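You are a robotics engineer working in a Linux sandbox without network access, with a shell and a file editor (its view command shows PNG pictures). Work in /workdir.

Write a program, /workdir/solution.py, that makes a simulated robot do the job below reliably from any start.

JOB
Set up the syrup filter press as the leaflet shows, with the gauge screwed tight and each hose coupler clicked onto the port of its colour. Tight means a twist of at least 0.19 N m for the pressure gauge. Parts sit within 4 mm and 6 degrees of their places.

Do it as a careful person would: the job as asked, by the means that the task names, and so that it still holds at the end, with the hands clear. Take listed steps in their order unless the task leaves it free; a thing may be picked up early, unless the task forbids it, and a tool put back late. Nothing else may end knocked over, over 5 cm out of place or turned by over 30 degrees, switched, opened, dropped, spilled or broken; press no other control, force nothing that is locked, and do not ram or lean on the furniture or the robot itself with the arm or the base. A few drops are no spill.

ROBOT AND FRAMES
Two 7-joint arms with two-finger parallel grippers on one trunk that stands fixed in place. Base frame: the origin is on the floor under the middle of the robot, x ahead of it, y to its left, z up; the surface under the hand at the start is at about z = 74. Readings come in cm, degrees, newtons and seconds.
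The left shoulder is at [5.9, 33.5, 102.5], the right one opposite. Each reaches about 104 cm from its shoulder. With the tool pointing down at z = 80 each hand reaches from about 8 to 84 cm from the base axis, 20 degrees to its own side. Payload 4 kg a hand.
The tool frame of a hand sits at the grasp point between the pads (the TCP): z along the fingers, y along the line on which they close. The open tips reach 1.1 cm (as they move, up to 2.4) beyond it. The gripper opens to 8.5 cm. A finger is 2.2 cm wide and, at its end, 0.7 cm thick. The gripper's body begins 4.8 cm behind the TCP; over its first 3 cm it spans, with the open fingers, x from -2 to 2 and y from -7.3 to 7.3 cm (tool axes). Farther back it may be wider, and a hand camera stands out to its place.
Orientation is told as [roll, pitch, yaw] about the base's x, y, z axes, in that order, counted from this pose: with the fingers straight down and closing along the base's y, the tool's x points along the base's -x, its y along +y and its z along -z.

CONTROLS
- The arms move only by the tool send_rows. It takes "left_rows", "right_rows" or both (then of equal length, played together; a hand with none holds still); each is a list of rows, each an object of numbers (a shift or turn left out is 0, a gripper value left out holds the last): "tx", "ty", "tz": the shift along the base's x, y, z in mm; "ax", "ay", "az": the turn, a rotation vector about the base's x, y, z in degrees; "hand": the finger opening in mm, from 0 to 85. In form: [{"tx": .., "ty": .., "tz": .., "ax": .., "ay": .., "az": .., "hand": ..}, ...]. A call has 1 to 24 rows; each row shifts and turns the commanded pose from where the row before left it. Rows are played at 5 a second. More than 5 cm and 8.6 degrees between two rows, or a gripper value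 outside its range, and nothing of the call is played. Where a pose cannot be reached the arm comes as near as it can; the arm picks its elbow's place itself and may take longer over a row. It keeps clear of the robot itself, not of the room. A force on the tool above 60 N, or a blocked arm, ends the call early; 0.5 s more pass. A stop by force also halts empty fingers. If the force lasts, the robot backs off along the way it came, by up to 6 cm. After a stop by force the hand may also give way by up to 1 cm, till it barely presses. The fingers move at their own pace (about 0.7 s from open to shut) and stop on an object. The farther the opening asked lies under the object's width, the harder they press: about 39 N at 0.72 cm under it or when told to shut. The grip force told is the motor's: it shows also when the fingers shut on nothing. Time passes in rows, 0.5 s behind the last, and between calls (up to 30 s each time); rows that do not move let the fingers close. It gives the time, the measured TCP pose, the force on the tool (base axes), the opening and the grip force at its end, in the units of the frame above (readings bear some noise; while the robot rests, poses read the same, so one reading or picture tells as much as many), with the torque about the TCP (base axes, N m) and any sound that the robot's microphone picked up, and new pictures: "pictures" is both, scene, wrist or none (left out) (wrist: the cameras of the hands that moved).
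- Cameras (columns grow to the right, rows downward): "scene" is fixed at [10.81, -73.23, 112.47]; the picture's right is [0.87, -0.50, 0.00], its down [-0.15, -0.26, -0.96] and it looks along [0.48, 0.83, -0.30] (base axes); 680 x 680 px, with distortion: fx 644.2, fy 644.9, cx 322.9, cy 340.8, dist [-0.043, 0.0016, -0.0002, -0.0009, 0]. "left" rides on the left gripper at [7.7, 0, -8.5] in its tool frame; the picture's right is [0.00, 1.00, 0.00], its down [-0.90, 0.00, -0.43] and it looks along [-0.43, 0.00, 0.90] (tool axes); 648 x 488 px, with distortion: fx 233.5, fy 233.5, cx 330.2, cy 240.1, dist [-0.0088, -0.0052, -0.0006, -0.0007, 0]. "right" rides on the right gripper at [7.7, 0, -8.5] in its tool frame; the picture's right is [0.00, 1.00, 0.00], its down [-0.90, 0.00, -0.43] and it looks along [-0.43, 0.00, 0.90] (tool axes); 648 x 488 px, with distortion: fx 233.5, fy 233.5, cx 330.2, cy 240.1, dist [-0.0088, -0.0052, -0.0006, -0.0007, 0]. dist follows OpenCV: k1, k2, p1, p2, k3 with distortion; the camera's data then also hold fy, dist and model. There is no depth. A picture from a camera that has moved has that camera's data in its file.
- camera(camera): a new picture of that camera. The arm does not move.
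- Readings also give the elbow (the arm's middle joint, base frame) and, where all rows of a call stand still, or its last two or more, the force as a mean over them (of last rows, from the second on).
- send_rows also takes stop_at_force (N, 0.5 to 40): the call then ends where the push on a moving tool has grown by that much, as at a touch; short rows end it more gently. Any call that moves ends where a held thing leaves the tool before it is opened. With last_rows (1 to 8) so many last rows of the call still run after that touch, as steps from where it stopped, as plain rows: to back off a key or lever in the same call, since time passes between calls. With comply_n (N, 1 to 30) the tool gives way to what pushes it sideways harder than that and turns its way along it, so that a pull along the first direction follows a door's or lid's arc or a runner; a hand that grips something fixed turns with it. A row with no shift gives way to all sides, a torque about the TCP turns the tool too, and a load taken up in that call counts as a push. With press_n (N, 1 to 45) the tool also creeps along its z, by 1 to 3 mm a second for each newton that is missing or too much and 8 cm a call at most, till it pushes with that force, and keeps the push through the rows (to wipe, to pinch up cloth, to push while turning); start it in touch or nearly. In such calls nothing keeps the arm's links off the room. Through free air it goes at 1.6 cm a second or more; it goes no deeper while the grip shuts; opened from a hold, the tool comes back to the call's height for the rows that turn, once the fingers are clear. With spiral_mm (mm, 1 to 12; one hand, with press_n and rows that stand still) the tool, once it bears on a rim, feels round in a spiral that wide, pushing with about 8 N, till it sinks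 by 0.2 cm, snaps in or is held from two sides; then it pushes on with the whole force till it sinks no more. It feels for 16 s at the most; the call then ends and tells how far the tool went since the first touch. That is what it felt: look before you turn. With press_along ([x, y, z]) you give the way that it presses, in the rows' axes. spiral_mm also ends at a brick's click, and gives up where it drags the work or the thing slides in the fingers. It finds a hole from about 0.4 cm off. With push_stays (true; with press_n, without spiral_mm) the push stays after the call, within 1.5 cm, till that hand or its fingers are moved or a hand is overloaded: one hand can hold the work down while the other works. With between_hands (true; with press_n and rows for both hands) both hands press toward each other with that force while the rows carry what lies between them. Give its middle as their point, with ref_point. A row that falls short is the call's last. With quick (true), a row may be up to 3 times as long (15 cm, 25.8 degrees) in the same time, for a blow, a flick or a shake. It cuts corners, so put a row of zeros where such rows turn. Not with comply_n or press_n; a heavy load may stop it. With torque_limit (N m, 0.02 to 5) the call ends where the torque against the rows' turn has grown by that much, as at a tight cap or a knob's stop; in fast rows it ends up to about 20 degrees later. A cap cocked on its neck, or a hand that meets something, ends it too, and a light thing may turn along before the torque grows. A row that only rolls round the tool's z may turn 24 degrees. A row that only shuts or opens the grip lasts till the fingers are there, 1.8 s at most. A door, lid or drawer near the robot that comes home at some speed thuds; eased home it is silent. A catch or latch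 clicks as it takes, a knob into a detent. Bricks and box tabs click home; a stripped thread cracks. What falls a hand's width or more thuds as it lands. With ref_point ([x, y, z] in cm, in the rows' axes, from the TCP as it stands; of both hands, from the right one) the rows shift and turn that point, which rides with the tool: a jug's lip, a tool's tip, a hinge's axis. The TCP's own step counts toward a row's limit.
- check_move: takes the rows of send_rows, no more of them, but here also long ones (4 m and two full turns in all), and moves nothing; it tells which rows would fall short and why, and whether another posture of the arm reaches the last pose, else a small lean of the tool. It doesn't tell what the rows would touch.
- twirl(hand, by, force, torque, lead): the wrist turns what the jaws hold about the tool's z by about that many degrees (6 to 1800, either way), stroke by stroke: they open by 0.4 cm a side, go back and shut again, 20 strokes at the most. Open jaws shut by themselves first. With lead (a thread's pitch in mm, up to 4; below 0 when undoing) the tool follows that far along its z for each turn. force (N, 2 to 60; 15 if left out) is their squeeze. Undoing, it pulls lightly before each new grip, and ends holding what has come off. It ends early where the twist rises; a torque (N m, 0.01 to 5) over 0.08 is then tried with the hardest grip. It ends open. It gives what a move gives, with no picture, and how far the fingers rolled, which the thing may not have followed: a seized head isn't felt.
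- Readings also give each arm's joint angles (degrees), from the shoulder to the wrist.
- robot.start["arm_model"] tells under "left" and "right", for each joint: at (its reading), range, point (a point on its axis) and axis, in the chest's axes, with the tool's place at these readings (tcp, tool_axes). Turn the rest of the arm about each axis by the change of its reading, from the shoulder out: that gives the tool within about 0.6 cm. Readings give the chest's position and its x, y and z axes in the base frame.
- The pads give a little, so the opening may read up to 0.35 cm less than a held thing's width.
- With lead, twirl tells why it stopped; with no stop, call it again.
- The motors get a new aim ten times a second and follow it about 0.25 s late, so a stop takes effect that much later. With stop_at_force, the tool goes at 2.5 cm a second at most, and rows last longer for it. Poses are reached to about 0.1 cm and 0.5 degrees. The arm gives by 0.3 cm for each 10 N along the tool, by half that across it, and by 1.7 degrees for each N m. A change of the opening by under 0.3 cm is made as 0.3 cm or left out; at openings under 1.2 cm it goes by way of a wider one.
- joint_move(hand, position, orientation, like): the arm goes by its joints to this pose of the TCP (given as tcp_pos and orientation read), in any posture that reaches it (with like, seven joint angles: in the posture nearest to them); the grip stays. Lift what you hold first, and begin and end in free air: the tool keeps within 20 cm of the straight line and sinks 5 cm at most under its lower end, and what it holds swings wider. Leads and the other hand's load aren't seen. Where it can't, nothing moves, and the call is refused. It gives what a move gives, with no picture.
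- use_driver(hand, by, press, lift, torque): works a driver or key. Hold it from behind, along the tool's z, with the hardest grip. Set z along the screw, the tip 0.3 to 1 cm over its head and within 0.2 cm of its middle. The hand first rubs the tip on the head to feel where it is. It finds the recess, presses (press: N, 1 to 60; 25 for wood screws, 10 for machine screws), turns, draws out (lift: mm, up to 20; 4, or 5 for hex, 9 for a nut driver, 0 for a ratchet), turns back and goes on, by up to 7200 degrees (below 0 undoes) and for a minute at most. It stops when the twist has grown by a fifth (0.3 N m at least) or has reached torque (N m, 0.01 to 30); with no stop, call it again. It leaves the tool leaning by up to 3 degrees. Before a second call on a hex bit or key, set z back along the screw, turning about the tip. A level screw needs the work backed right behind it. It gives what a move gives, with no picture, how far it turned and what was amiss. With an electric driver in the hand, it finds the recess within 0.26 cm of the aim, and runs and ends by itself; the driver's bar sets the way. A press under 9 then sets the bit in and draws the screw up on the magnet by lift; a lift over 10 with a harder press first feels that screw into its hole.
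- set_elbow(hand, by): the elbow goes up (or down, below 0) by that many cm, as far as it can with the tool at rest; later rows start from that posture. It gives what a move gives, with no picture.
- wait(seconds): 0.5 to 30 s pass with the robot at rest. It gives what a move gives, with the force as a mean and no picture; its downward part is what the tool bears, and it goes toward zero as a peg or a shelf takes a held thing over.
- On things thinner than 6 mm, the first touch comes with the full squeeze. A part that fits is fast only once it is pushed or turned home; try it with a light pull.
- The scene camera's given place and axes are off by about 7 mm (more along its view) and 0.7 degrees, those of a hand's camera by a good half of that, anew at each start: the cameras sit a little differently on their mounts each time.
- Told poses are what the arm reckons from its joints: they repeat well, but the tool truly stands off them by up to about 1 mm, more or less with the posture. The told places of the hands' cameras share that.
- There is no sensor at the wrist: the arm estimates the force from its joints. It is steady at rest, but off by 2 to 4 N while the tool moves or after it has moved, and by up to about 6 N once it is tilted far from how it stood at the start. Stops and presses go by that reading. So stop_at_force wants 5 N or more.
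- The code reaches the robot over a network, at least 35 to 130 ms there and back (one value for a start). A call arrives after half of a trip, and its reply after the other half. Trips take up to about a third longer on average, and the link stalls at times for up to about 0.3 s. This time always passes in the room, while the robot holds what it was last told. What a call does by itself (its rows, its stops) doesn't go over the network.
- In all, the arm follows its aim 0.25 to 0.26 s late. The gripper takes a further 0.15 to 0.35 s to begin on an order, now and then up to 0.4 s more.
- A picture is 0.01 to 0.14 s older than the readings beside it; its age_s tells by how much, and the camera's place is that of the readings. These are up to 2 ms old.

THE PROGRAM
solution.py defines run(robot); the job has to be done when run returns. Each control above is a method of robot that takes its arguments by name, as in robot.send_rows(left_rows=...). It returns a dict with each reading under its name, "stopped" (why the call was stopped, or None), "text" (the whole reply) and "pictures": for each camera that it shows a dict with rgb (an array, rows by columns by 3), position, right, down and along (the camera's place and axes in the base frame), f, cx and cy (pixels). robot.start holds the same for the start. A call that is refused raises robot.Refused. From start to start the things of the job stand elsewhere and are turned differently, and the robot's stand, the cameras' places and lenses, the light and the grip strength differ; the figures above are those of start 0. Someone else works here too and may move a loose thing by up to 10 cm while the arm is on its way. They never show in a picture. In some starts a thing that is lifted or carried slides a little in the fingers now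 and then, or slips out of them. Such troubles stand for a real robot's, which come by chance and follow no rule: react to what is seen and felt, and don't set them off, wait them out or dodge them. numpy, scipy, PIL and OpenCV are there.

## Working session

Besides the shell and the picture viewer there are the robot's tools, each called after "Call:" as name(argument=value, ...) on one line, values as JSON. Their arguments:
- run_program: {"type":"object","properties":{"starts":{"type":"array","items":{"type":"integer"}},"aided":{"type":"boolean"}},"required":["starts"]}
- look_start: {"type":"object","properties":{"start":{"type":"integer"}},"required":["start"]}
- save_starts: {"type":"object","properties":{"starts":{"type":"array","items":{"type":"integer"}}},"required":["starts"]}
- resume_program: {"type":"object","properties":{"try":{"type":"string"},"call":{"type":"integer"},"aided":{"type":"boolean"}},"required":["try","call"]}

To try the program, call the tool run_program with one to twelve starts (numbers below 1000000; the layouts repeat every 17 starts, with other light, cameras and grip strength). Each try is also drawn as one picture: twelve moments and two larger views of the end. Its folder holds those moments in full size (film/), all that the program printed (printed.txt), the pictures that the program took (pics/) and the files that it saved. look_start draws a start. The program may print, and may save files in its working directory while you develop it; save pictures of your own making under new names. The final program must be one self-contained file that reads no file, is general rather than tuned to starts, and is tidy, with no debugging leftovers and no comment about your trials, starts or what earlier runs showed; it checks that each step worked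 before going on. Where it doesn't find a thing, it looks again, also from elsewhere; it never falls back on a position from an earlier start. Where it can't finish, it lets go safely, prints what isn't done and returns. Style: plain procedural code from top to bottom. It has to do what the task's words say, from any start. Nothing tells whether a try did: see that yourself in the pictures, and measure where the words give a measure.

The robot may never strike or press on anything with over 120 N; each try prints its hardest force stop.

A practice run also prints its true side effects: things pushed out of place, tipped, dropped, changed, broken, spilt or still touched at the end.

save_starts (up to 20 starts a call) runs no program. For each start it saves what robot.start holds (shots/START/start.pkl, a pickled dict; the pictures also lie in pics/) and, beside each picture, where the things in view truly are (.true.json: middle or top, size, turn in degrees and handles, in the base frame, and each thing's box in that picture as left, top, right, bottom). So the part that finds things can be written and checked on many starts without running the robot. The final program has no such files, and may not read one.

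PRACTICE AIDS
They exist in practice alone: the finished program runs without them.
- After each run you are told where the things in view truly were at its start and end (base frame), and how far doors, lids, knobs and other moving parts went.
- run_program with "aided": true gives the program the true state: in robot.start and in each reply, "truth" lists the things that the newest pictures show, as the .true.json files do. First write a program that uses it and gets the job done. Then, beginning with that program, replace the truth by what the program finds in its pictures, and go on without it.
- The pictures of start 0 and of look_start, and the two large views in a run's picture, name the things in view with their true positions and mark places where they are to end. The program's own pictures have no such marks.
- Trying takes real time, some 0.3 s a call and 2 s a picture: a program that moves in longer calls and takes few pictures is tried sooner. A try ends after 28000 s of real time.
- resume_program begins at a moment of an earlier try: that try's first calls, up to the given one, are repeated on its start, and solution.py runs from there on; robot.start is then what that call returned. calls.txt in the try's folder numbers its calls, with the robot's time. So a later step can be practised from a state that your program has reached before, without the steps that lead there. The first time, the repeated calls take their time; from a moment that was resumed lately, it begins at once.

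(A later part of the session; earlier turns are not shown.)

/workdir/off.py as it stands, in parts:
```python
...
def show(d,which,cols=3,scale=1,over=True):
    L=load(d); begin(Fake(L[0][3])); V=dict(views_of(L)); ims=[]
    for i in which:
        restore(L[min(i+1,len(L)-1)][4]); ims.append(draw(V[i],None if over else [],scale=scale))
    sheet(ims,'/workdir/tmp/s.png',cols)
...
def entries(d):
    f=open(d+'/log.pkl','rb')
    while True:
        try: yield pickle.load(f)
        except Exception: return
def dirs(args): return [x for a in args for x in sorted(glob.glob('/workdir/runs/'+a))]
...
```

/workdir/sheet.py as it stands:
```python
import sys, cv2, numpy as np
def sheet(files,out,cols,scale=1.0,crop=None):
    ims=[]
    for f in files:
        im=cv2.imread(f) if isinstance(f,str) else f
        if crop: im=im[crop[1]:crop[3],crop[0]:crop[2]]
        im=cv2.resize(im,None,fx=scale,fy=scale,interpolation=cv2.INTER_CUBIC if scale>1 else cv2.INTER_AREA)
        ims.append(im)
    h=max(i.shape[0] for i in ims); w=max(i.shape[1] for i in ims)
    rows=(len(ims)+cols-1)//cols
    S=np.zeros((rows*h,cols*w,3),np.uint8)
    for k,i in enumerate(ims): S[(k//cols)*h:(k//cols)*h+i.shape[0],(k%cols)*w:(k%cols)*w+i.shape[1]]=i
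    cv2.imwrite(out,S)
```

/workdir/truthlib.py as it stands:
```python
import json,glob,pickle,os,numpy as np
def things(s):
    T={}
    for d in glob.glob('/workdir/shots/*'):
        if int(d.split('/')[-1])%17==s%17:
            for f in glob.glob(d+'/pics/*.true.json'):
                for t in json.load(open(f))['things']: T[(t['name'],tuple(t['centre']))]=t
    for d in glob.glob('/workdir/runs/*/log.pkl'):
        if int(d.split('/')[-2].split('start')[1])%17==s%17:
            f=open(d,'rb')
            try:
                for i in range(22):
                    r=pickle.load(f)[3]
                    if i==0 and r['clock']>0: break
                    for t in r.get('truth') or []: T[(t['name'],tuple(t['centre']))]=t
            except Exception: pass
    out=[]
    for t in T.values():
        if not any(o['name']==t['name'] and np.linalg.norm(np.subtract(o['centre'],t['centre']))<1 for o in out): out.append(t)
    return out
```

Call:
run_program(starts=[51,52,53,54,55,56,57,58,59,60,61,62], aided=true)

```text
start 51: the program ran to its end; ended at 688 s after 332 calls; force stops 0; side effects: none; picture: runs/024_start51/film.png
truly, at the start (base frame, cm): filter press stand middle [54.9, 4.0, 87.5], turned -85.0 degrees; filter frame middle [48.2, 39.8, 80.6], turned -62.0 degrees; waffle plate middle [56.5, -16.6, 81.3], turned -82.0 degrees; filter frame middle [50.6, 35.4, 80.6], turned -62.0 degrees; waffle plate middle [57.2, -21.6, 81.3], turned -82.0 degrees; filter frame middle [52.9, 30.9, 80.6], turned -62.0 degrees; waffle plate middle [57.9, -26.5, 81.3], turned -82.0 degrees; filter frame middle [55.3, 26.5, 80.6], turned -62.0 degrees; end plate middle [45.8, 44.2, 81.3], turned -62.0 degrees; closing wedge middle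 [58.7, -31.5, 82.0], turned -82.0 degrees; pressure gauge middle [40.0, 14.1, 75.5], turned -29.0 degrees; hose coupler middle [39.5, 0.8, 75.1], turned 104.0 degrees; hose coupler middle [45.7, -26.5, 75.1], turned -92.0 degrees; slotted holder middle [57.6, -24.0, 76.5], turned -82.0 degrees; press leaflet middle [74.6, 5.9, 95.3], turned -87.0 degrees
truly, at the end (base frame, cm): filter press stand middle [54.9, 4.0, 87.5], turned -85.0 degrees; filter frame middle [55.4, -1.0, 81.8], turned -85.0 degrees; waffle plate middle [54.7, 7.0, 82.5], turned -85.0 degrees; filter frame middle [55.1, 2.2, 81.8], turned -85.0 degrees; waffle plate middle [55.0, 3.8, 82.5], turned -85.0 degrees; filter frame middle [54.9, 5.4, 81.8], turned -85.0 degrees; waffle plate middle [55.3, 0.6, 82.5], turned -85.0 degrees; filter frame middle [54.6, 8.6, 81.8], turned -85.0 degrees; end plate middle [55.5, -2.8, 82.5], turned -85.0 degrees; closing wedge middle [55.7, -4.8, 83.2], turned -85.0 degrees; pressure gauge middle [54.0, 14.2, 101.8], turned 51.0 degrees; hose coupler middle [48.8, 13.7, 87.7], turned 154.0 degrees; hose coupler middle [59.2, 14.7, 87.7], turned -85.0 degrees; slotted holder middle [50.6, 35.4, 76.5], turned -62.0 degrees

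start 52: the program ran to its end; ended at 741 s after 349 calls; force stops 0; side effects: none; picture: runs/024_start52/film.png
truly, at the start (base frame, cm): filter press stand middle [48.1, 4.2, 87.5], turned -80.0 degrees; filter frame middle [57.5, 42.3, 80.6], turned -115.0 degrees; waffle plate middle [54.3, -18.3, 81.3], turned -86.0 degrees; filter frame middle [55.4, 37.8, 80.6], turned -115.0 degrees; waffle plate middle [54.6, -23.3, 81.3], turned -86.0 degrees; filter frame middle [53.3, 33.3, 80.6], turned -115.0 degrees; waffle plate middle [54.9, -28.3, 81.3], turned -86.0 degrees; filter frame middle [51.1, 28.8, 80.6], turned -115.0 degrees; end plate middle [59.7, 46.8, 81.3], turned -115.0 degrees; closing wedge middle [55.3, -33.3, 82.0], turned -86.0 degrees; pressure gauge middle [39.2, 36.7, 75.5], turned -151.0 degrees; hose coupler middle [41.4, -17.0, 75.1], turned -180.0 degrees; hose coupler middle [38.0, -21.6, 75.1], turned 16.0 degrees; slotted holder middle [54.8, -25.8, 76.5], turned -86.0 degrees; press leaflet middle [73.1, 4.5, 95.3], turned -88.0 degrees; slotted holder middle [55.4, 37.8, 76.5], turned -115.0 degrees
truly, at the end (base frame, cm): filter press stand middle [48.1, 4.2, 87.5], turned -80.0 degrees; filter frame middle [49.0, -0.7, 81.8], turned -80.0 degrees; waffle plate middle [47.6, 7.2, 82.5], turned -80.0 degrees; filter frame middle [48.4, 2.4, 81.8], turned -80.0 degrees; waffle plate middle [48.1, 4.0, 82.5], turned -80.0 degrees; filter frame middle [47.9, 5.6, 81.8], turned -80.0 degrees; waffle plate middle [48.7, 0.9, 82.5], turned -80.0 degrees; filter frame middle [47.2, 8.8, 81.8], turned -80.0 degrees; end plate middle [49.4, -2.5, 82.5], turned 100.0 degrees; closing wedge middle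 [49.7, -4.4, 83.2], turned -80.0 degrees; pressure gauge middle [46.2, 14.3, 101.8], turned -85.0 degrees; hose coupler middle [41.1, 13.4, 87.7], turned -125.0 degrees; hose coupler middle [51.4, 15.2, 87.7], turned 69.0 degrees; slotted holder middle [54.8, -25.8, 76.5], turned -86.0 degrees

start 53: the program ran to its end; ended at 787 s after 377 calls; force stops 0; side effects: none; picture: runs/024_start53/film.png
truly, at the start (base frame, cm): filter press stand middle [51.3, 1.8, 87.5], turned -90.0 degrees; filter frame middle [48.9, 39.7, 80.6], turned -103.0 degrees; waffle plate middle [50.6, -21.3, 81.3], turned -119.0 degrees; filter frame middle [47.8, 34.9, 80.6], turned -103.0 degrees; waffle plate middle [48.2, -25.7, 81.3], turned -119.0 degrees; filter frame middle [46.6, 30.0, 80.6], turned -103.0 degrees; waffle plate middle [45.8, -30.0, 81.3], turned -119.0 degrees; filter frame middle [45.5, 25.1, 80.6], turned -103.0 degrees; end plate middle [50.0, 44.6, 81.3], turned -103.0 degrees; closing wedge middle [43.4, -34.4, 82.0], turned -119.0 degrees; pressure gauge middle [38.4, 14.4, 75.5], turned -153.0 degrees; hose coupler middle [40.5, -45.2, 75.1], turned -74.0 degrees; hose coupler middle [34.1, -22.0, 75.1], turned -26.0 degrees; slotted holder middle [47.0, -27.8, 76.5], turned -119.0 degrees; press leaflet middle [72.0, -4.3, 95.3], turned -97.0 degrees; slotted holder middle [47.8, 34.9, 76.5], turned -103.0 degrees
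truly, at the end (base frame, cm): filter press stand middle [51.3, 1.8, 87.5], turned -89.0 degrees; filter frame middle [51.3, -3.1, 81.8], turned -89.0 degrees; waffle plate middle [51.4, 4.9, 82.5], turned -89.0 degrees; filter frame middle [51.3, 0.1, 81.8], turned -89.0 degrees; waffle plate middle [51.3, 1.7, 82.5], turned -89.0 degrees; filter frame middle [51.4, 3.3, 81.8], turned -89.0 degrees; waffle plate middle [51.4, -1.5, 82.5], turned -89.0 degrees; filter frame middle [51.3, 6.5, 81.8], turned -89.0 degrees; end plate middle [51.4, -4.9, 82.5], turned -89.0 degrees; closing wedge middle [51.3, -7.0, 83.2], turned -89.0 degrees; pressure gauge middle [51.2, 12.1, 101.8], turned -82.0 degrees; hose coupler middle [46.0, 12.0, 87.7], turned 151.0 degrees; hose coupler middle [56.4, 12.1, 87.7], turned -60.0 degrees; slotted holder middle [47.8, 34.9, 76.5], turned -103.0 degrees; slotted holder middle [47.0, -27.8, 76.5], turned -119.0 degrees

start 54: the program ran to its end; ended at 716 s after 344 calls; force stops 0; side effects: none; picture: runs/024_start54/film.png
truly, at the start (base frame, cm): filter press stand middle [48.2, 3.0, 87.5], turned -94.0 degrees; filter frame middle [64.1, 38.1, 80.6], turned -120.0 degrees; waffle plate middle [54.7, -25.9, 81.3], turned -120.0 degrees; filter frame middle [61.6, 33.7, 80.6], turned -120.0 degrees; waffle plate middle [52.2, -30.2, 81.3], turned -120.0 degrees; filter frame middle [59.1, 29.4, 80.6], turned -120.0 degrees; waffle plate middle [49.7, -34.5, 81.3], turned -120.0 degrees; filter frame middle [56.6, 25.0, 80.6], turned -120.0 degrees; end plate middle [66.5, 42.4, 81.3], turned -120.0 degrees; closing wedge middle [47.1, -38.8, 82.0], turned -120.0 degrees; pressure gauge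 middle [35.8, -13.6, 75.5], turned -35.0 degrees; hose coupler middle [43.9, -15.5, 75.1], turned 47.0 degrees; hose coupler middle [37.0, -27.0, 75.1], turned 64.0 degrees; press leaflet middle [74.0, -0.9, 95.3], turned -97.0 degrees; slotted holder middle [50.9, -32.3, 76.5], turned -120.0 degrees; slotted holder middle [61.6, 33.7, 76.5], turned -120.0 degrees
truly, at the end (base frame, cm): filter press stand middle [48.2, 3.0, 87.5], turned -94.0 degrees; filter frame middle [47.9, -2.0, 81.8], turned -94.0 degrees; waffle plate middle [48.5, 6.0, 82.5], turned -94.0 degrees; filter frame middle [48.1, 1.2, 81.8], turned -94.0 degrees; waffle plate middle [48.2, 2.8, 82.5], turned -94.0 degrees; filter frame middle [48.3, 4.4, 81.8], turned -94.0 degrees; waffle plate middle [47.9, -0.3, 82.5], turned -94.0 degrees; filter frame middle [48.5, 7.6, 81.8], turned -94.0 degrees; end plate middle [47.7, -3.8, 82.5], turned -94.0 degrees; closing wedge middle [47.5, -5.8, 83.2], turned -95.0 degrees; pressure gauge middle [49.0, 13.2, 101.8], turned 81.0 degrees; hose coupler middle [43.8, 13.6, 87.7], turned -123.0 degrees; hose coupler middle [54.1, 12.8, 87.7], turned -63.0 degrees

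start 55: the program ran to its end; ended at 830 s after 427 calls; force stops 0; side effects: none; picture: runs/024_start55/film.png
truly, at the start (base frame, cm): filter press stand middle [67.6, 4.9, 87.5], turned 112.0 degrees; filter frame middle [76.3, 42.9, 80.6], turned -95.0 degrees; waffle plate middle [72.7, -20.7, 81.3], turned -95.0 degrees; filter frame middle [76.0, 37.9, 80.6], turned -95.0 degrees; waffle plate middle [72.3, -25.7, 81.3], turned -95.0 degrees; filter frame middle [75.6, 32.9, 80.6], turned -95.0 degrees; waffle plate middle [71.8, -30.7, 81.3], turned -95.0 degrees; filter frame middle [75.2, 27.9, 80.6], turned -95.0 degrees; end plate middle [76.7, 47.8, 81.3], turned -95.0 degrees; closing wedge middle [71.4, -35.6, 82.0], turned -95.0 degrees; pressure gauge middle [63.2, 36.7, 75.5], turned -105.0 degrees; hose coupler middle [56.4, -36.9, 75.1], turned -94.0 degrees; hose coupler middle [57.8, -21.8, 75.1], turned 133.0 degrees; slotted holder middle [72.1, -28.2, 76.5], turned -95.0 degrees
truly, at the end (base frame, cm): filter press stand middle [67.6, 4.9, 87.5], turned 112.0 degrees; filter frame middle [65.6, 9.5, 81.8], turned 112.0 degrees; waffle plate middle [68.8, 2.1, 82.5], turned -68.0 degrees; filter frame middle [67.0, 6.6, 81.8], turned 112.0 degrees; waffle plate middle [67.5, 5.0, 82.5], turned -68.0 degrees; filter frame middle [68.1, 3.6, 81.8], turned -68.0 degrees; waffle plate middle [66.3, 8.1, 82.5], turned -68.0 degrees; filter frame middle [69.4, 0.6, 81.8], turned -68.0 degrees; end plate middle [65.0, 11.3, 82.5], turned 112.0 degrees; closing wedge middle [64.2, 13.1, 83.2], turned -68.0 degrees; pressure gauge middle [71.5, -4.6, 101.8], turned -161.0 degrees; hose coupler middle [76.3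, -2.6, 87.7], turned -99.0 degrees; hose coupler middle [66.7, -6.6, 87.7], turned -83.0 degrees

start 56: the program ran to its end; ended at 780 s after 366 calls; force stops 0; side effects: none; picture: runs/024_start56/film.png
truly, at the start (base frame, cm): filter press stand middle [44.5, -6.6, 87.5], turned -93.0 degrees; filter frame middle [53.1, 29.4, 80.6], turned -114.0 degrees; waffle plate middle [49.5, -35.0, 81.3], turned -119.0 degrees; filter frame middle [51.0, 24.8, 80.6], turned -114.0 degrees; waffle plate middle [47.1, -39.3, 81.3], turned -119.0 degrees; filter frame middle [49.0, 20.2, 80.6], turned -114.0 degrees; waffle plate middle [44.7, -43.7, 81.3], turned -119.0 degrees; filter frame middle [47.0, 15.6, 80.6], turned -114.0 degrees; end plate middle [55.1, 33.9, 81.3], turned -114.0 degrees; closing wedge middle [42.3, -48.1, 82.0], turned -119.0 degrees; pressure gauge middle [31.6, -4.0, 75.5], turned 140.0 degrees; hose coupler middle [28.5, -19.8, 75.1], turned 180.0 degrees; hose coupler middle [51.6, -23.1, 75.1], turned 175.0 degrees; press leaflet middle [65.1, -8.7, 95.3], turned -93.0 degrees; slotted holder middle [45.9, -41.5, 76.5], turned -119.0 degrees; slotted holder middle [51.0, 24.8, 76.5], turned -114.0 degrees
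truly, at the end (base frame, cm): filter press stand middle [44.5, -6.6, 87.5], turned -93.0 degrees; filter frame middle [44.3, -11.5, 81.8], turned -93.0 degrees; waffle plate middle [44.7, -3.5, 82.5], turned -93.0 degrees; filter frame middle [44.4, -8.3, 81.8], turned -93.0 degrees; waffle plate middle [44.5, -6.7, 82.5], turned -93.0 degrees; filter frame middle [44.6, -5.1, 81.8], turned -93.0 degrees; waffle plate middle [44.3, -9.9, 82.5], turned -93.0 degrees; filter frame middle [44.8, -1.9, 81.8], turned -93.0 degrees; end plate middle [44.1, -13.4, 82.5], turned -93.0 degrees; closing wedge middle [44.0, -15.5, 83.2], turned -93.0 degrees; pressure gauge middle [45.0, 3.7, 101.8], turned -156.0 degrees; hose coupler middle [39.9, 3.9, 87.7], turned 72.0 degrees; hose coupler middle [50.2, 3.4, 87.7], turned -122.0 degrees; slotted holder middle [51.0, 24.8, 76.5], turned -114.0 degrees

start 57: the program ran to its end; ended at 872 s after 413 calls; force stops 0; side effects: none; picture: runs/024_start57/film.png
truly, at the start (base frame, cm): filter press stand middle [46.8, 4.5, 87.5], turned -88.0 degrees; filter frame middle [50.7, 40.4, 80.6], turned -120.0 degrees; waffle plate middle [51.0, -24.5, 81.3], turned -69.0 degrees; filter frame middle [48.2, 36.1, 80.6], turned -120.0 degrees; waffle plate middle [52.8, -29.2, 81.3], turned -69.0 degrees; filter frame middle [45.7, 31.8, 80.6], turned -120.0 degrees; waffle plate middle [54.5, -33.8, 81.3], turned -69.0 degrees; filter frame middle [43.1, 27.5, 80.6], turned -120.0 degrees; end plate middle [53.3, 44.7, 81.3], turned -120.0 degrees; closing wedge middle [56.3, -38.5, 82.0], turned -69.0 degrees; pressure gauge middle [37.5, -13.5, 75.5], turned 112.0 degrees; hose coupler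 middle [56.0, -15.5, 75.1], turned 97.0 degrees; hose coupler middle [39.8, -20.6, 75.1], turned 102.0 degrees; slotted holder middle [53.6, -31.5, 76.5], turned -69.0 degrees; press leaflet middle [69.2, 2.0, 95.3], turned -93.0 degrees; slotted holder middle [48.2, 36.1, 76.5], turned -120.0 degrees
truly, at the end (base frame, cm): filter press stand middle [46.8, 4.6, 87.5], turned -88.0 degrees; filter frame middle [47.0, -0.4, 81.8], turned 92.0 degrees; waffle plate middle [46.7, 7.6, 82.5], turned -88.0 degrees; filter frame middle [46.9, 2.8, 81.8], turned -88.0 degrees; waffle plate middle [46.8, 4.4, 82.5], turned -88.0 degrees; filter frame middle [46.8, 6.0, 81.8], turned -88.0 degrees; waffle plate middle [46.9, 1.2, 82.5], turned -88.0 degrees; filter frame middle [46.7, 9.2, 81.8], turned -88.0 degrees; end plate middle [47.1, -2.2, 82.5], turned 92.0 degrees; closing wedge middle [47.1, -4.2, 83.2], turned -88.0 degrees; pressure gauge middle [46.4, 14.8, 101.8], turned -153.0 degrees; hose coupler middle [41.2, 14.6, 87.7], turned 36.0 degrees; hose coupler middle [51.6, 15.0, 87.7], turned 47.0 degrees; slotted holder middle [48.2, 36.1, 76.5], turned -120.0 degrees

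start 58: the program ran to its end; ended at 1018 s after 525 calls; force stops 0; side effects: none; picture: runs/024_start58/film.png
truly, at the start (base frame, cm): filter press stand middle [69.5, 6.5, 87.5], turned -90.0 degrees; filter frame middle [66.4, 40.5, 80.6], turned -86.0 degrees; waffle plate middle [64.8, -20.7, 81.3], turned -94.0 degrees; filter frame middle [66.8, 35.5, 80.6], turned -86.0 degrees; waffle plate middle [64.5, -25.7, 81.3], turned -94.0 degrees; filter frame middle [67.1, 30.5, 80.6], turned -86.0 degrees; waffle plate middle [64.1, -30.7, 81.3], turned -94.0 degrees; filter frame middle [67.5, 25.5, 80.6], turned -86.0 degrees; end plate middle [66.0, 45.5, 81.3], turned -86.0 degrees; closing wedge middle [63.8, -35.7, 82.0], turned -94.0 degrees; pressure gauge middle [54.8, 9.9, 75.5], turned -178.0 degrees; hose coupler middle [56.2, -2.0, 75.1], turned -48.0 degrees; hose coupler middle [57.6, -10.6, 75.1], turned 24.0 degrees; slotted holder middle [64.3, -28.2, 76.5], turned -94.0 degrees; slotted holder middle [66.8, 35.5, 76.5], turned -86.0 degrees; press leaflet middle [90.9, 6.2, 95.3], turned -85.0 degrees
truly, at the end (base frame, cm): filter press stand middle [69.0, -3.9, 87.5], turned -88.0 degrees; filter frame middle [69.2, -8.9, 81.8], turned -88.0 degrees; waffle plate middle [68.9, -0.9, 82.5], turned -88.0 degrees; filter frame middle [69.2, -5.6, 81.8], turned -88.0 degrees; waffle plate middle [69.1, -4.1, 82.5], turned -88.0 degrees; filter frame middle [69.1, -2.5, 81.8], turned -88.0 degrees; waffle plate middle [69.2, -7.2, 82.5], turned -88.0 degrees; filter frame middle [68.8, 0.7, 81.8], turned -88.0 degrees; end plate middle [69.1, -10.7, 82.5], turned 92.0 degrees; closing wedge middle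 [69.3, -12.7, 83.2], turned -88.0 degrees; pressure gauge middle [68.7, 6.3, 101.8], turned -171.0 degrees; hose coupler middle [63.5, 6.2, 87.7], turned 136.0 degrees; hose coupler middle [73.9, 6.5, 87.7], turned -62.0 degrees

start 59: the program ran to its end; ended at 722 s after 337 calls; force stops 0; side effects: none; picture: runs/024_start59/film.png
truly, at the start (base frame, cm): filter press stand middle [44.0, 12.9, 87.5], turned 90.0 degrees; filter frame middle [47.0, 47.0, 80.6], turned -91.0 degrees; waffle plate middle [45.6, -15.6, 81.3], turned -69.0 degrees; filter frame middle [46.9, 42.0, 80.6], turned -91.0 degrees; waffle plate middle [47.4, -20.2, 81.3], turned -69.0 degrees; filter frame middle [46.8, 37.0, 80.6], turned -91.0 degrees; waffle plate middle [49.2, -24.9, 81.3], turned -69.0 degrees; filter frame middle [46.7, 32.0, 80.6], turned -91.0 degrees; end plate middle [47.1, 52.0, 81.3], turned -91.0 degrees; closing wedge middle [50.9, -29.6, 82.0], turned -69.0 degrees; pressure gauge middle [32.5, 41.5, 75.5], turned 99.0 degrees; hose coupler middle [32.0, -13.6, 75.1], turned 18.0 degrees; hose coupler middle [30.2, 1.2, 75.1], turned 55.0 degrees; press leaflet middle [66.3, 11.5, 95.3], turned -90.0 degrees; slotted holder middle [48.3, -22.6, 76.5], turned -69.0 degrees; slotted holder middle [46.9, 42.0, 76.5], turned -91.0 degrees
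truly, at the end (base frame, cm): filter press stand middle [44.0, 12.9, 87.5], turned 90.0 degrees; filter frame middle [44.0, 17.9, 81.8], turned -91.0 degrees; waffle plate middle [44.0, 9.8, 82.5], turned -90.0 degrees; filter frame middle [44.1, 14.6, 81.8], turned -90.0 degrees; waffle plate middle [44.0, 13.0, 82.5], turned -90.0 degrees; filter frame middle [43.9, 11.4, 81.8], turned -90.0 degrees; waffle plate middle [44.1, 16.2, 82.5], turned -91.0 degrees; filter frame middle [44.0, 8.2, 81.8], turned -90.0 degrees; end plate middle [44.1, 19.7, 82.5], turned -91.0 degrees; closing wedge middle [44.1, 21.7, 83.2], turned -91.0 degrees; pressure gauge middle [43.9, 2.6, 101.8], turned 141.0 degrees; hose coupler middle [49.1, 2.6, 87.7], turned -64.0 degrees; hose coupler middle [38.7, 2.7, 87.7], turned -135.0 degrees; slotted holder middle [48.3, -22.6, 76.5], turned -69.0 degrees

start 60: the program ran to its end; ended at 722 s after 345 calls; force stops 0; side effects: none; picture: runs/024_start60/film.png
truly, at the start (base frame, cm): filter press stand middle [40.1, 9.2, 87.5], turned 107.0 degrees; filter frame middle [48.1, 50.5, 80.6], turned -118.0 degrees; waffle plate middle [45.6, -11.9, 81.3], turned -73.0 degrees; filter frame middle [45.7, 46.1, 80.6], turned -118.0 degrees; waffle plate middle [47.1, -16.7, 81.3], turned -73.0 degrees; filter frame middle [43.4, 41.7, 80.6], turned -118.0 degrees; waffle plate middle [48.5, -21.4, 81.3], turned -73.0 degrees; filter frame middle [41.1, 37.3, 80.6], turned -118.0 degrees; end plate middle [50.4, 55.0, 81.3], turned -118.0 degrees; closing wedge middle [49.9, -26.2, 82.0], turned -73.0 degrees; pressure gauge middle [29.9, 49.1, 75.5], turned -25.0 degrees; hose coupler middle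 [28.8, -20.1, 75.1], turned -46.0 degrees; hose coupler middle [33.5, -31.6, 75.1], turned -11.0 degrees; press leaflet middle [65.2, 8.8, 95.3], turned -91.0 degrees; slotted holder middle [47.8, -19.1, 76.5], turned -73.0 degrees
truly, at the end (base frame, cm): filter press stand middle [40.1, 9.2, 87.5], turned 107.0 degrees; filter frame middle [38.7, 13.9, 81.8], turned 107.0 degrees; waffle plate middle [41.0, 6.2, 82.5], turned 107.0 degrees; filter frame middle [39.7, 10.8, 81.8], turned 107.0 degrees; waffle plate middle [40.1, 9.3, 82.5], turned -73.0 degrees; filter frame middle [40.5, 7.8, 81.8], turned -73.0 degrees; waffle plate middle [39.1, 12.3, 82.5], turned -73.0 degrees; filter frame middle [41.6, 4.7, 81.8], turned -73.0 degrees; end plate middle [38.2, 15.6, 82.5], turned 107.0 degrees; closing wedge middle [37.5, 17.6, 83.2], turned -73.0 degrees; pressure gauge middle [43.2, -0.6, 101.8], turned 22.0 degrees; hose coupler middle [48.1, 0.9, 87.7], turned -57.0 degrees; hose coupler middle [38.2, -2.2, 87.7], turned 138.0 degrees; slotted holder middle [45.7, 46.1, 76.5], turned -118.0 degrees; slotted holder middle [47.8, -19.1, 76.5], turned -73.0 degrees

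start 61: the program ran to its end; ended at 733 s after 360 calls; force stops 0; side effects: none; picture: runs/024_start61/film.png
truly, at the start (base frame, cm): filter press stand middle [41.8, 2.6, 87.5], turned 76.0 degrees; filter frame middle [47.0, 36.8, 80.6], turned -119.0 degrees; waffle plate middle [46.1, -20.6, 81.3], turned -83.0 degrees; filter frame middle [44.6, 32.5, 80.6], turned -119.0 degrees; waffle plate middle [46.7, -25.5, 81.3], turned -83.0 degrees; filter frame middle [42.2, 28.1, 80.6], turned -119.0 degrees; waffle plate middle [47.3, -30.5, 81.3], turned -83.0 degrees; filter frame middle [39.8, 23.7, 80.6], turned -119.0 degrees; end plate middle [49.4, 41.2, 81.3], turned -119.0 degrees; closing wedge middle [48.0, -35.4, 82.0], turned -83.0 degrees; pressure gauge middle [57.1, 51.2, 75.5], turned -26.0 degrees; hose coupler middle [32.1, -42.0, 75.1], turned 175.0 degrees; hose coupler middle [26.2, -21.7, 75.1], turned 146.0 degrees; press leaflet middle [67.2, 3.6, 95.3], turned -94.0 degrees; slotted holder middle [47.0, -28.0, 76.5], turned -83.0 degrees; slotted holder middle [44.6, 32.5, 76.5], turned -119.0 degrees
truly, at the end (base frame, cm): filter press stand middle [41.8, 2.6, 87.5], turned 76.0 degrees; filter frame middle [42.9, 7.4, 81.8], turned -104.0 degrees; waffle plate middle [41.1, -0.4, 82.5], turned -104.0 degrees; filter frame middle [42.2, 4.3, 81.8], turned -104.0 degrees; waffle plate middle [41.8, 2.7, 82.5], turned -104.0 degrees; filter frame middle [41.4, 1.2, 81.8], turned -104.0 degrees; waffle plate middle [42.6, 5.8, 82.5], turned -104.0 degrees; filter frame middle [40.7, -1.9, 81.8], turned -104.0 degrees; end plate middle [43.3, 9.2, 82.5], turned -104.0 degrees; closing wedge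 middle [43.9, 11.2, 83.2], turned -104.0 degrees; pressure gauge middle [39.4, -7.4, 101.8], turned -7.0 degrees; hose coupler middle [44.4, -8.6, 87.7], turned -49.0 degrees; hose coupler middle [34.3, -6.1, 87.7], turned -104.0 degrees; slotted holder middle [44.6, 32.5, 76.5], turned -119.0 degrees; slotted holder middle [47.0, -28.0, 76.5], turned -83.0 degrees

start 62: the program ran to its end; ended at 814 s after 370 calls; force stops 0; side effects: none; picture: runs/024_start62/film.png
truly, at the start (base frame, cm): filter press stand middle [40.7, 5.5, 87.5], turned -97.0 degrees; filter frame middle [45.4, 39.5, 80.6], turned -100.0 degrees; waffle plate middle [41.2, -22.2, 81.3], turned -91.0 degrees; filter frame middle [44.5, 34.6, 80.6], turned -100.0 degrees; waffle plate middle [41.2, -27.2, 81.3], turned -91.0 degrees; filter frame middle [43.6, 29.6, 80.6], turned -100.0 degrees; waffle plate middle [41.1, -32.2, 81.3], turned -91.0 degrees; filter frame middle [42.8, 24.7, 80.6], turned -100.0 degrees; end plate middle [46.2, 44.4, 81.3], turned -100.0 degrees; closing wedge middle [41.0, -37.2, 82.0], turned -91.0 degrees; pressure gauge middle [25.9, 11.0, 75.5], turned 57.0 degrees; hose coupler middle [48.5, -15.4, 75.1], turned 111.0 degrees; hose coupler middle [26.2, -22.3, 75.1], turned 39.0 degrees; press leaflet middle [61.6, 2.6, 95.3], turned -91.0 degrees; slotted holder middle [41.1, -29.7, 76.5], turned -91.0 degrees; slotted holder middle [44.5, 34.6, 76.5], turned -100.0 degrees
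truly, at the end (base frame, cm): filter press stand middle [40.7, 5.5, 87.5], turned -97.0 degrees; filter frame middle [40.1, 0.6, 81.8], turned -97.0 degrees; waffle plate middle [41.1, 8.6, 82.5], turned -97.0 degrees; filter frame middle [40.5, 3.8, 81.8], turned -97.0 degrees; waffle plate middle [40.7, 5.4, 82.5], turned -97.0 degrees; filter frame middle [40.9, 7.0, 81.8], turned -97.0 degrees; waffle plate middle [40.3, 2.2, 82.5], turned -97.0 degrees; filter frame middle [41.3, 10.1, 81.8], turned 83.0 degrees; end plate middle [39.9, -1.2, 82.5], turned -97.0 degrees; closing wedge middle [39.6, -3.2, 83.2], turned -97.0 degrees; pressure gauge middle [42.0, 15.7, 101.8], turned 164.0 degrees; hose coupler middle [36.8, 16.4, 87.7], turned 109.0 degrees; hose coupler middle [47.2, 15.0, 87.7], turned -67.0 degrees; slotted holder middle [41.1, -29.7, 76.5], turned -91.0 degrees; slotted holder middle [44.5, 34.6, 76.5], turned -100.0 degrees
```

```bash
cd /workdir && ls runs/024_start58; for r in 51 52 53 54 55 56 57 58 59 60 61 62; do echo "== $r $(grep -c set_e runs/024_start$r/printed.txt) elbows, $(grep -c ' joint ' runs/024_start$r/printed.txt) swings"; ./pr 024_start$r 'AGAIN|MOVED|Not done|is set up|NOTE|left the tool|short|thud|cpu' 170 ; done
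```

```text
calls.txt
film
film.png
log.pkl
pics
printed.txt
solution.py
== 51 8 elbows, 2 swings
The press is set up.
cpu 35 wall 725
== 52 5 elbows, 5 swings
The press is set up.
cpu 32 wall 754
== 53 9 elbows, 3 swings
   #249 501.6 send_ l  [33.54, -21.84, 82.62] [0.2, -9.9, 153.8] F [1.9, 1.7, 1.8] T [-0.05, 0.12, -0.01] w 0.0 stopped in row 6: the held thing left the tool
AGAIN green coupler
AGAIN gauge
The press is set up.
cpu 40 wall 834
== 54 13 elbows, 5 swings
MOVED stand 0.48 [-0.  -0.2  0. ] [-0.  -0.   0.8]
The press is set up.
cpu 32 wall 743
== 55 17 elbows, 3 swings
   #45 108.2 send_ r  [72.0, -20.57, 95.27] [0.2, 19.8, 174.7] F [0.9, -1.7, 0.0] T [0.08, 0.12, -0.03] w 0.0 stopped in row 7: the held thing left the tool
AGAIN waffle
AGAIN frame
AGAIN waffle
The press is set up.
cpu 47 wall 885
== 56 8 elbows, 3 swings
   #266 555.2 send_ r  [54.23, -22.4, 104.11] [0.3, -0.1, 90.1] F [-0.2, 0.1, 0.3] T [0.06, -0.04, 0.0] w 8.53 heard: thud, thud
AGAIN green coupler
The press is set up.
cpu 52 wall 806
== 57 8 elbows, 5 swings
   #225 469.5 send_ l  [51.02, -14.18, 103.04] [-7.5, 13.0, 119.3] F [0.2, 0.3, 0.7] T [0.03, -0.08, -0.08] w 8.51 heard: thud
AGAIN red coupler
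AGAIN red coupler
AGAIN green coupler
The press is set up.
cpu 64 wall 913
== 58 22 elbows, 2 swings
MOVED stand 0.36 [-0.1 -8.8  0. ] [ 0.  -0.  -2.4]
MOVED stand 0.39 [-0.2 -8.8  0. ] [-0.  0. -2.]
MOVED stand 0.57 [ -0.9 -10.2   0. ] [0. 0. 2.]
AGAIN frame
   #145 283.4 send_ l  [66.75, 36.53, 91.05] [0.2, 40.2, 94.3] F [1.6, 1.7, -0.3] T [-0.27, 0.05, -0.21] w 0.0 stopped in row 5: the held thing left the tool
AGAIN frame
AGAIN frame
AGAIN frame
AGAIN frame
AGAIN green coupler
The press is set up.
cpu 77 wall 1096
== 59 7 elbows, 6 swings
The press is set up.
cpu 39 wall 760
== 60 11 elbows, 3 swings
MOVED stand 0.66 [0.  0.2 0. ] [-0. -0. -0.]
The press is set up.
cpu 35 wall 774
== 61 10 elbows, 5 swings
AGAIN red coupler
The press is set up.
cpu 38 wall 771
== 62 9 elbows, 3 swings
AGAIN red coupler
The press is set up.
cpu 53 wall 831
```

```bash
cd /workdir && ./seg 024_start58 14 50 150 | cut -c1-170
```

```text
 #14 44.8 r [31.92, -37.57, 110.08] [-0.2, 0.2, 60.0] F [0.4, 2.6, -0.2] w 8.52
 #16 50.0 l [66.98, 33.34, 98.84] [0.0, -0.1, -89.9] F [0.5, 0.7, 0.3] w 8.52
 #17 camera left
second stand [ 69.56 6.38 87.5 0. -0. -89.79] edge 0.69 col 1.0 err [ 0.06 -0.12 0. ] true yaw -90.0 tilt 0
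second frame rack [ 66.92 35.44 76.5 -0. -0. -85.87] edge 0.66 col 1.0 err [ 0.12 -0.06 -0. ] true yaw -86.0 tilt 0
second waffle rack [ 64.32 -28.21 76.5 -0. -0. -93.73] edge 0.61 col 1.0 err [ -2.48 -63.71 0. ] true yaw -86.0 tilt 0
second leaflet [82.65 4.29 84.54 -2.7 29.68 5.19] edge 0.73 col 1.0
second plinth [81.13 4.1 76.29 -0. -0. 4.58] edge 0.7 col 1.0
 mounts [-0.25 0.28 -0.18 -0.79 0.01 0.2 ] [-0.25 -0.24 0.52 -0.12 0.01 -0.28]
glimpse red coupler [ 56.27 -2.04 75.15 67.28 59.78 -48.38] edge 0.45 col 1.0 err [ 0.07 -0.04 0.05] true yaw -48.0 tilt 90
 mounts [-0.25 0.28 -0.18 -0.79 0.01 0.2 ] [-0.25 -0.24 0.52 -0.12 0.01 -0.28]
glimpse green coupler [ 57.69 -10.55 75.15 -39.56 80.84 26.07] edge 0.42 col 1.0 err [0.09 0.05 0.05] true yaw 24.0 tilt 90
 mounts [-0.25 0.28 -0.18 -0.79 0.01 0.2 ] [-0.25 -0.24 0.52 -0.12 0.01 -0.28]
glimpse gauge [54.85 9.87 75.54 0. -0. -4.5 ] edge 0.77 col 1.0 err [ 0.05 -0.03 0.04] true yaw -178.0 tilt 0
 mounts [-0.25 0.28 -0.18 -0.79 0.01 0.2 ] [-0.25 -0.24 0.52 -0.12 0.01 -0.28]
PLAN frame r2.0/60:1.0
 #19 60.1 l [49.4, 57.78, 104.46] [0.1, -0.1, -60.0] F [1.8, -0.1, -0.8] w 8.52
 #20 63.7 l [31.92, 82.31, 110.04] [-0.1, -0.1, -30.0] F [1.1, 1.2, 0.5] w 8.52
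 #21 64.8 set_e l {'by': 30} [31.93, 82.29, 110.08] [-0.1, -0.1, -30.0] F [0.8, 1.2, -1.2] w 8.52 left hand out of reach, approached as far as the arm
 #23 66.8 r [31.95, -37.56, 110.08] [-0.2, 0.2, 60.0] F [-0.4, -0.5, 1.2] w 3.16
 #24 70.5 r [43.74, -13.59, 102.03] [-22.3, 5.2, 106.4] F [-1.2, 1.0, 0.7] w 3.16
 #25 72.7 r [50.0, -0.71, 97.57] [-28.8, 21.1, 127.4] F [-0.8, -1.4, 0.8] w 3.16
 #26 76.2 r [62.59, 25.03, 88.95] [-0.2, 60.1, -176.1] F [-2.4, 0.5, -1.6] w 3.16
 #27 camera right
track frame [ 67.55 25.54 80.6 -0. -0. -85.99] edge 0.78 col 1.0 err [ 0.05 0.04 -0. ] true yaw -86.0 tilt 0
 #28 79.3 r {'saf': 10} [66.67, 25.49, 86.63] [-0.3, 60.1, -176.2] F [-1.8, -1.4, -0.7] w 3.16
 #29 80.9 r [66.67, 25.49, 86.65] [-0.3, 60.1, -176.2] F [-1.9, -1.6, -0.4] w 2.0
 #30 82.9 r [66.68, 25.45, 92.6] [-0.3, 60.0, -176.2] F [-1.9, 1.2, -2.9] w 2.0
 #32 86.6 r [57.96, 16.06, 101.04] [-0.8, 60.0, -179.2] F [-0.9, -0.2, -2.2] w 2.0
 #33 88.9 r [68.54, 10.86, 98.04] [-0.5, 59.9, -179.9] F [-5.8, 4.4, 0.1] w 2.0
 #34 camera right
held scores 36.8 39.9
held moved [-0.06 -0.04 -0.04] [ 0. -0.27 0.05]
held frame [ 69.37 10.9 91.95 0.14 0.47 -89.54] edge 0.62 col 1.0 err [-0.03 0. -0.05] true yaw -89.0 tilt 0
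share stand -0.04
MOVED stand 0.36 [-0.1 -8.8 0. ] [ 0. -0. -2.4]
stand stand [ 69.65 6.36 87.5 0. -0. -89.94] edge 0.0 col 0.24 err [0.75 8.86 0. ] true yaw -88.0 tilt 0
 #35 90.8 r {'saf': 8} [68.71, 10.89, 97.77] [-0.3, 60.4, -179.5] F [-0.6, 1.0, -1.7] w 2.0 stopped in row 4: force
 #36 91.8 r [68.64, 10.88, 98.04] [-0.2, 60.4, -179.5] F [-1.5, 1.0, -2.8] w 2.0
 #38 93.2 r [68.59, 10.88, 98.05] [-0.6, 60.4, 179.9] F [0.9, 6.7, -1.8] w 2.0
 #39 camera right
held scores 38.0 42.8
held moved [-0.02 0.04 0.01] [-0.01 -0.05 -0.06]
held frame [ 69.48 10.89 91.95 0.13 0.02 -89.63] edge 0.62 col 1.0 err [ 0.08 -0.01 -0.05] true yaw -90.0 tilt 0
share stand -0.02
MOVED stand 0.39 [-0.2 -8.8 0. ] [-0. 0. -2.]
stand stand [ 69.84 6.26 87.5 0. -0. -90.49] edge 0.0 col 0.27 err [0.94 8.76 0. ] true yaw -88.0 tilt 0
 #40 95.0 r {'saf': 8} [68.62, 10.88, 98.08] [-1.7, 60.4, 178.7] F [-0.1, 2.6, -2.3] w 2.0 stopped in row 4: force
 #41 96.0 r [68.62, 10.88, 98.07] [-1.6, 60.4, 178.8] F [-0.6, 2.2, -2.0] w 2.0
 #43 97.4 r [68.64, 10.87, 98.05] [-0.3, 60.4, 179.7] F [-3.3, 7.3, -2.0] w 2.0
 #45 99.1 r [68.73, 9.41, 98.18] [-0.6, 60.4, 179.4] F [-3.6, 13.7, -0.6] w 2.0
 #47 101.0 r [69.38, 10.59, 97.93] [-0.1, 60.4, 178.9] F [-1.8, 1.1, 0.6] w 2.0
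 #49 102.6 r [68.93, 10.21, 97.98] [-1.4, 60.4, 178.5] F [-0.1, 0.0, -2.2] w 2.0
 #50 camera right
held scores 35.3 40.3
held moved [ 0.01 -0.02 0.06] [0.03 0.26 0. ]
held frame [ 69.85 10.27 91.86 0.54 -0.25 -90.31] edge 0.6 col 1.0 err [ 0.05 -0.03 -0.04] true yaw -90.0 tilt 1
share stand -0.03
MOVED stand 0.57 [ -0.9 -10.2 0. ] [0. 0. 2.]
stand stand [ 68.93 -3.97 87.5 0. -0. -88.33] edge 0.55 col 0.71 err [-0.07 -0.07 0. ] true yaw -88.0 tilt 0
```

```bash
cd /workdir && ./py - <<'E'
from off import *
for n,name,k,r,st in entries(dirs(['024_start58'])[0]):
    if n>60: break
    if r.get('truth'): print(n,name,r.get('clock'),[(t['centre'],t['yaw']) for t in r['truth'] if 'stand' in t['name']])
show('024_start58',[27,34,50])
E
./seg 024_start58 50 175 150 | cut -c1-150 | grep -vE '^ #[0-9]+ [0-9.]+ [lr] \[' | grep -v 'held ' | head -90
```

```text
0 start 0.0 [([69.5, 6.5, 87.5], -90.0)]
1 send_rows 1.4 [([69.5, 6.5, 87.5], -90.0)]
2 joint_move 10.5 [([69.5, 6.5, 87.5], -90.0)]
3 send_rows 11.8 [([69.5, 6.5, 87.5], -90.0)]
4 joint_move 21.7 [([69.5, 6.5, 87.5], -90.0)]
5 camera None [([69.5, 6.5, 87.5], -90.0)]
6 camera None [([69.5, 6.5, 87.5], -90.0)]
7 check_move None [([69.5, 6.5, 87.5], -90.0)]
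8 send_rows 35.4 [([69.5, 6.5, 87.5], -90.0)]
9 check_move None [([69.5, 6.5, 87.5], -90.0)]
10 send_rows 38.6 [([69.5, 6.5, 87.5], -90.0)]
11 send_rows 40.0 [([69.5, 6.5, 87.5], -90.0)]
12 camera None [([69.5, 6.5, 87.5], -90.0)]
13 check_move None [([69.5, 6.5, 87.5], -90.0)]
14 send_rows 44.8 [([69.5, 6.5, 87.5], -90.0)]
15 check_move None [([69.5, 6.5, 87.5], -90.0)]
16 send_rows 50.0 [([69.5, 6.5, 87.5], -90.0)]
17 camera None [([69.5, 6.5, 87.5], -90.0)]
18 check_move None [([69.5, 6.5, 87.5], -90.0)]
19 send_rows 60.1 [([69.5, 6.5, 87.5], -90.0)]
20 send_rows 63.7 [([69.5, 6.5, 87.5], -90.0)]
21 set_elbow 64.8 [([69.5, 6.5, 87.5], -90.0)]
22 check_move None [([69.5, 6.5, 87.5], -90.0)]
23 send_rows 66.8 [([69.5, 6.5, 87.5], -90.0)]
24 send_rows 70.5 [([69.5, 6.5, 87.5], -90.0)]
25 send_rows 72.7 [([69.5, 6.5, 87.5], -90.0)]
26 send_rows 76.2 [([68.9, -2.5, 87.5], -88.0)]
27 camera None [([68.9, -2.5, 87.5], -88.0)]
28 send_rows 79.3 [([68.9, -2.5, 87.5], -88.0)]
29 send_rows 80.9 [([68.9, -2.5, 87.5], -88.0)]
30 send_rows 82.9 [([68.9, -2.5, 87.5], -88.0)]
31 check_move None [([68.9, -2.5, 87.5], -88.0)]
32 send_rows 86.6 [([68.9, -2.5, 87.5], -88.0)]
33 send_rows 88.9 [([68.9, -2.5, 87.5], -88.0)]
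34 camera None [([68.9, -2.5, 87.5], -88.0)]
35 send_rows 90.8 [([68.9, -2.5, 87.5], -88.0)]
36 send_rows 91.8 [([68.9, -2.5, 87.5], -88.0)]
37 check_move None [([68.9, -2.5, 87.5], -88.0)]
38 send_rows 93.2 [([68.9, -2.5, 87.5], -88.0)]
39 camera None [([68.9, -2.5, 87.5], -88.0)]
40 send_rows 95.0 [([68.9, -2.5, 87.5], -88.0)]
41 send_rows 96.0 [([68.9, -2.5, 87.5], -88.0)]
42 check_move None [([68.9, -2.5, 87.5], -88.0)]
43 send_rows 97.4 [([68.9, -2.5, 87.5], -88.0)]
44 check_move None [([68.9, -2.5, 87.5], -88.0)]
45 send_rows 99.1 [([69.0, -3.9, 87.5], -88.0)]
46 check_move None [([69.0, -3.9, 87.5], -88.0)]
47 send_rows 101.0 [([69.0, -3.9, 87.5], -88.0)]
48 check_move None [([69.0, -3.9, 87.5], -88.0)]
49 send_rows 102.6 [([69.0, -3.9, 87.5], -88.0)]
50 camera None [([69.0, -3.9, 87.5], -88.0)]
51 check_move None [([69.0, -3.9, 87.5], -88.0)]
52 send_rows 108.1 [([69.0, -3.9, 87.5], -88.0)]
53 camera None [([69.0, -3.9, 87.5], -88.0)]
54 send_rows 112.6 [([69.0, -3.9, 87.5], -88.0)]
55 send_rows 114.6 [([69.0, -3.9, 87.5], -88.0)]
56 send_rows 116.3 [([69.0, -3.9, 87.5], -88.0)]
57 send_rows 117.9 [([69.0, -3.9, 87.5], -88.0)]
58 send_rows 119.6 [([69.0, -3.9, 87.5], -88.0)]
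59 camera None [([69.0, -3.9, 87.5], -88.0)]
60 check_move None [([69.0, -3.9, 87.5], -88.0)]
 #50 camera right
share stand -0.03
MOVED stand 0.57 [ -0.9 -10.2 0. ] [0. 0. 2.]
stand stand [ 68.93 -3.97 87.5 0. -0. -88.33] edge 0.55 col 0.71 err [-0.07 -0.07 0. ] true yaw -88.0 tilt 0
 #53 camera right
share stand 0.76
stand stand [ 68.96 -3.93 87.5 0. -0. -88.44] edge 0.74 col 0.85 err [-0.04 -0.03 0. ] true yaw -88.0 tilt 0
 #54 112.6 r {'saf': 8} [68.01, 0.07, 89.78] [-1.0, 60.2, -179.3] F [-3.0, -0.5, -0.2] w 2.0
 #55 114.6 r {'saf': 8} [67.96, 0.09, 88.13] [-1.0, 60.2, -179.2] F [0.1, -0.6, -1.5] w 2.0
 #56 116.3 r {'saf': 8} [67.98, 0.75, 87.93] [-0.4, 60.2, -178.6] F [-1.1, -1.4, -1.5] w 2.0
 #59 camera right
share stand 0.68
stand stand [ 68.96 -3.85 87.5 0. -0. -88.8 ] edge 0.69 col 0.55 err [-0.04 0.05 0. ] true yaw -88.0 tilt 0
placed frame [-4.65 -0.01 10.09 0.34 -0.78 0.33] edge 0.67 col 1.0 err [ 0.07 0.07 -0.01] true yaw -88.0 tilt 0
PLAN waffle r1.2/20:1.2
 #67 130.4 set_e r {'by': 30} [62.41, -20.55, 94.0] [-0.1, 20.3, 176.2] F [0.9, -0.6, -0.3] w 2.4 right hand out of reach, approached as far as the ar
 #68 camera right
track waffle [ 64.73 -20.7 81.3 -0. -0. -93.7 ] edge 0.79 col 1.0 err [-0.07 -0. 0. ] true yaw -94.0 tilt 0
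 #69 133.5 r {'saf': 10} [64.15, -20.66, 89.27] [-0.1, 20.3, 176.2] F [-2.2, -2.0, 1.3] w 2.4
 #74 camera right
share stand 0.61
stand stand [ 68.95 -3.97 87.5 0. -0. -88.51] edge 0.7 col 1.0 err [-0.05 -0.07 0. ] true yaw -88.0 tilt 0
 #75 146.7 r {'saf': 8} [68.31, -1.63, 92.22] [-0.6, 19.9, -178.6] F [1.2, 1.5, -0.4] w 1.2
 #76 148.7 r {'saf': 8} [68.34, -1.68, 90.84] [-0.6, 20.0, -178.6] F [-1.4, 0.3, 4.0] w 1.2
 #77 150.4 r {'saf': 8} [68.32, -0.96, 90.83] [-0.3, 20.3, -178.1] F [-2.6, -2.0, 5.0] w 1.2
 #80 camera right
share stand 0.72
stand stand [ 68.97 -4.02 87.5 0. -0. -88.41] edge 0.73 col 1.0 err [-0.03 -0.12 0. ] true yaw -88.0 tilt 0
placed waffle [-3.07 -0.04 10.12 0.32 0.11 0.16] edge 0.73 col 1.0 err [-0.05 -0.04 0.02] true yaw -88.0 tilt 0
PLAN frame l2.0/20g:2.5
 #88 camera left
track frame [ 67.15 30.48 80.6 -0. -0. -85.74] edge 0.67 col 1.0 err [ 0.05 -0.02 -0. ] true yaw -86.0 tilt 0
 #89 175.3 l {'saf': 10} [66.56, 30.49, 87.08] [0.2, 19.9, -175.8] F [0.2, 1.7, 1.8] w 3.2
 #95 camera left
share stand 0.68
stand stand [ 69.01 -4.07 87.5 0. -0. -88.5 ] edge 0.72 col 1.0 err [ 0.01 -0.17 0. ] true yaw -88.0 tilt 0
 #96 192.3 l {'saf': 8} [68.42, -4.8, 90.14] [-0.2, 19.4, -178.7] F [-0.5, 2.5, -2.7] w 2.0
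 #97 194.3 l {'saf': 8} [68.44, -4.79, 88.56] [-0.2, 19.4, -178.7] F [1.1, 3.4, -0.5] w 2.0
 #98 195.6 l {'saf': 8} [68.42, -4.81, 88.34] [-0.2, 19.5, -178.7] F [0.4, 2.6, 0.7] w 2.0
 #101 camera left
share stand 0.71
stand stand [ 69.01 -4.06 87.5 0. -0. -88.45] edge 0.72 col 1.0 err [ 0.01 -0.16 0. ] true yaw -88.0 tilt 0
placed frame [ 0.75 0.02 10.05 0.92 0.3 -0.27] edge 0.64 col 1.0 err [-0.01 -0.1 -0.05] true yaw -88.0 tilt 0
AGAIN frame
PLAN frame r3.0/50:0.7
 #109 215.6 set_e r {'by': 30} [69.03, -10.52, 91.02] [1.5, 50.2, -87.4] F [-0.5, 2.1, -0.3] w 2.2 right hand out of reach, approached as far as the a
 #111 camera right
track frame [ 69.06 -4.66 81.75 0.32 -0.92 -88.86] edge 0.72 col 1.0 err [-0.04 0.04 -0.05] true yaw -88.0 tilt 0
 #112 220.4 r {'saf': 10} [69.05, -6.47, 87.94] [1.5, 50.2, -87.9] F [-1.9, 0.1, 1.0] w 4.2
 #114 224.7 r {'saf': 8} [69.1, -4.41, 88.06] [0.4, 49.8, -88.6] F [-0.8, 1.2, 0.7] w 3.0
 #117 camera right
share stand 0.65
stand stand [ 69.01 -3.92 87.5 0. -0. -88.23] edge 0.7 col 1.0 err [ 0.01 -0.02 0. ] true yaw -88.0 tilt 0
placed frame [-1.29 0.08 10.09 0.14 -0.72 -0.06] edge 0.64 col 1.0 err [-0.05 0.05 -0.01] true yaw -88.0 tilt 0
PLAN waffle r3.0/50:1.5
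 #121 camera right
track waffle [ 64.46 -25.64 81.3 -0. -0. -93.55] edge 0.74 col 1.0 err [-0.04 0.06 0. ] true yaw -94.0 tilt 0
 #122 237.4 r {'saf': 10} [64.41, -26.85, 88.92] [0.3, 50.0, -93.6] F [-1.3, 0.9, 0.3] w 4.32
 #127 camera right
share stand 0.68
stand stand [ 69. -3.95 87.5 0. -0. -88.27] edge 0.68 col 1.0 err [-0. -0.05 0. ] true yaw -88.0 tilt 0
 #128 251.3 r {'saf': 8} [69.09, -6.18, 91.92] [0.1, 50.2, -88.1] F [-0.4, 0.2, -1.6] w 3.0
 #129 253.3 r {'saf': 8} [69.05, -6.17, 90.33] [0.0, 50.2, -88.2] F [-0.7, -0.1, 0.5] w 3.0
 #130 255.2 r {'saf': 8} [69.05, -5.24, 90.11] [0.2, 50.1, -87.9] F [-0.2, 0.3, -0.1] w 3.0
 #133 camera right
share stand 0.68
stand stand [ 69.02 -3.92 87.5 0. -0. -88.19] edge 0.69 col 1.0 err [ 0.02 -0.02 0. ] true yaw -88.0 tilt 0
placed waffle [ 0.11 -0.02 10.1 -0.3 0.02 -0.06] edge 0.61 col 1.0 err [-0.1 0.06 -0. ] true yaw -88.0 tilt 0
PLAN frame l3.0/40g:3.6
 #142 camera left
track frame [ 66.85 35.45 80.6 -0. -0. -85.86] edge 0.72 col 1.0 err [ 0.05 -0.05 -0. ] true yaw -86.0 tilt 0
 #143 280.6 l {'saf': 10} [66.77, 36.53, 86.96] [0.3, 40.3, 94.4] F [3.2, 2.1, 2.0] w 4.2
 #149 camera left
share stand nan
share frame holder 0.6
share waffle holder nan
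 #152 camera left
share stand nan
share frame holder 0.64
share waffle holder nan
 #156 camera left
share stand 0.75
share frame holder 0.64
share waffle holder nan
guess frame [ 66.84 35.25 80.52 -2.75 -1.1 -85.74] edge 0.65 col 0.91 err [ 0.04 -0.15 -0.08] true yaw -85.0 tilt 0
 #159 camera left
 #163 camera left
located frame [ 66.89 35.44 80.59 0.22 -0.3 -85.58] edge 0.71 col 1.0 err [ 0.09 0.04 -0.01] true yaw -85.0 tilt 0
AGAIN frame
PLAN frame l3.0/40g:3.6
```

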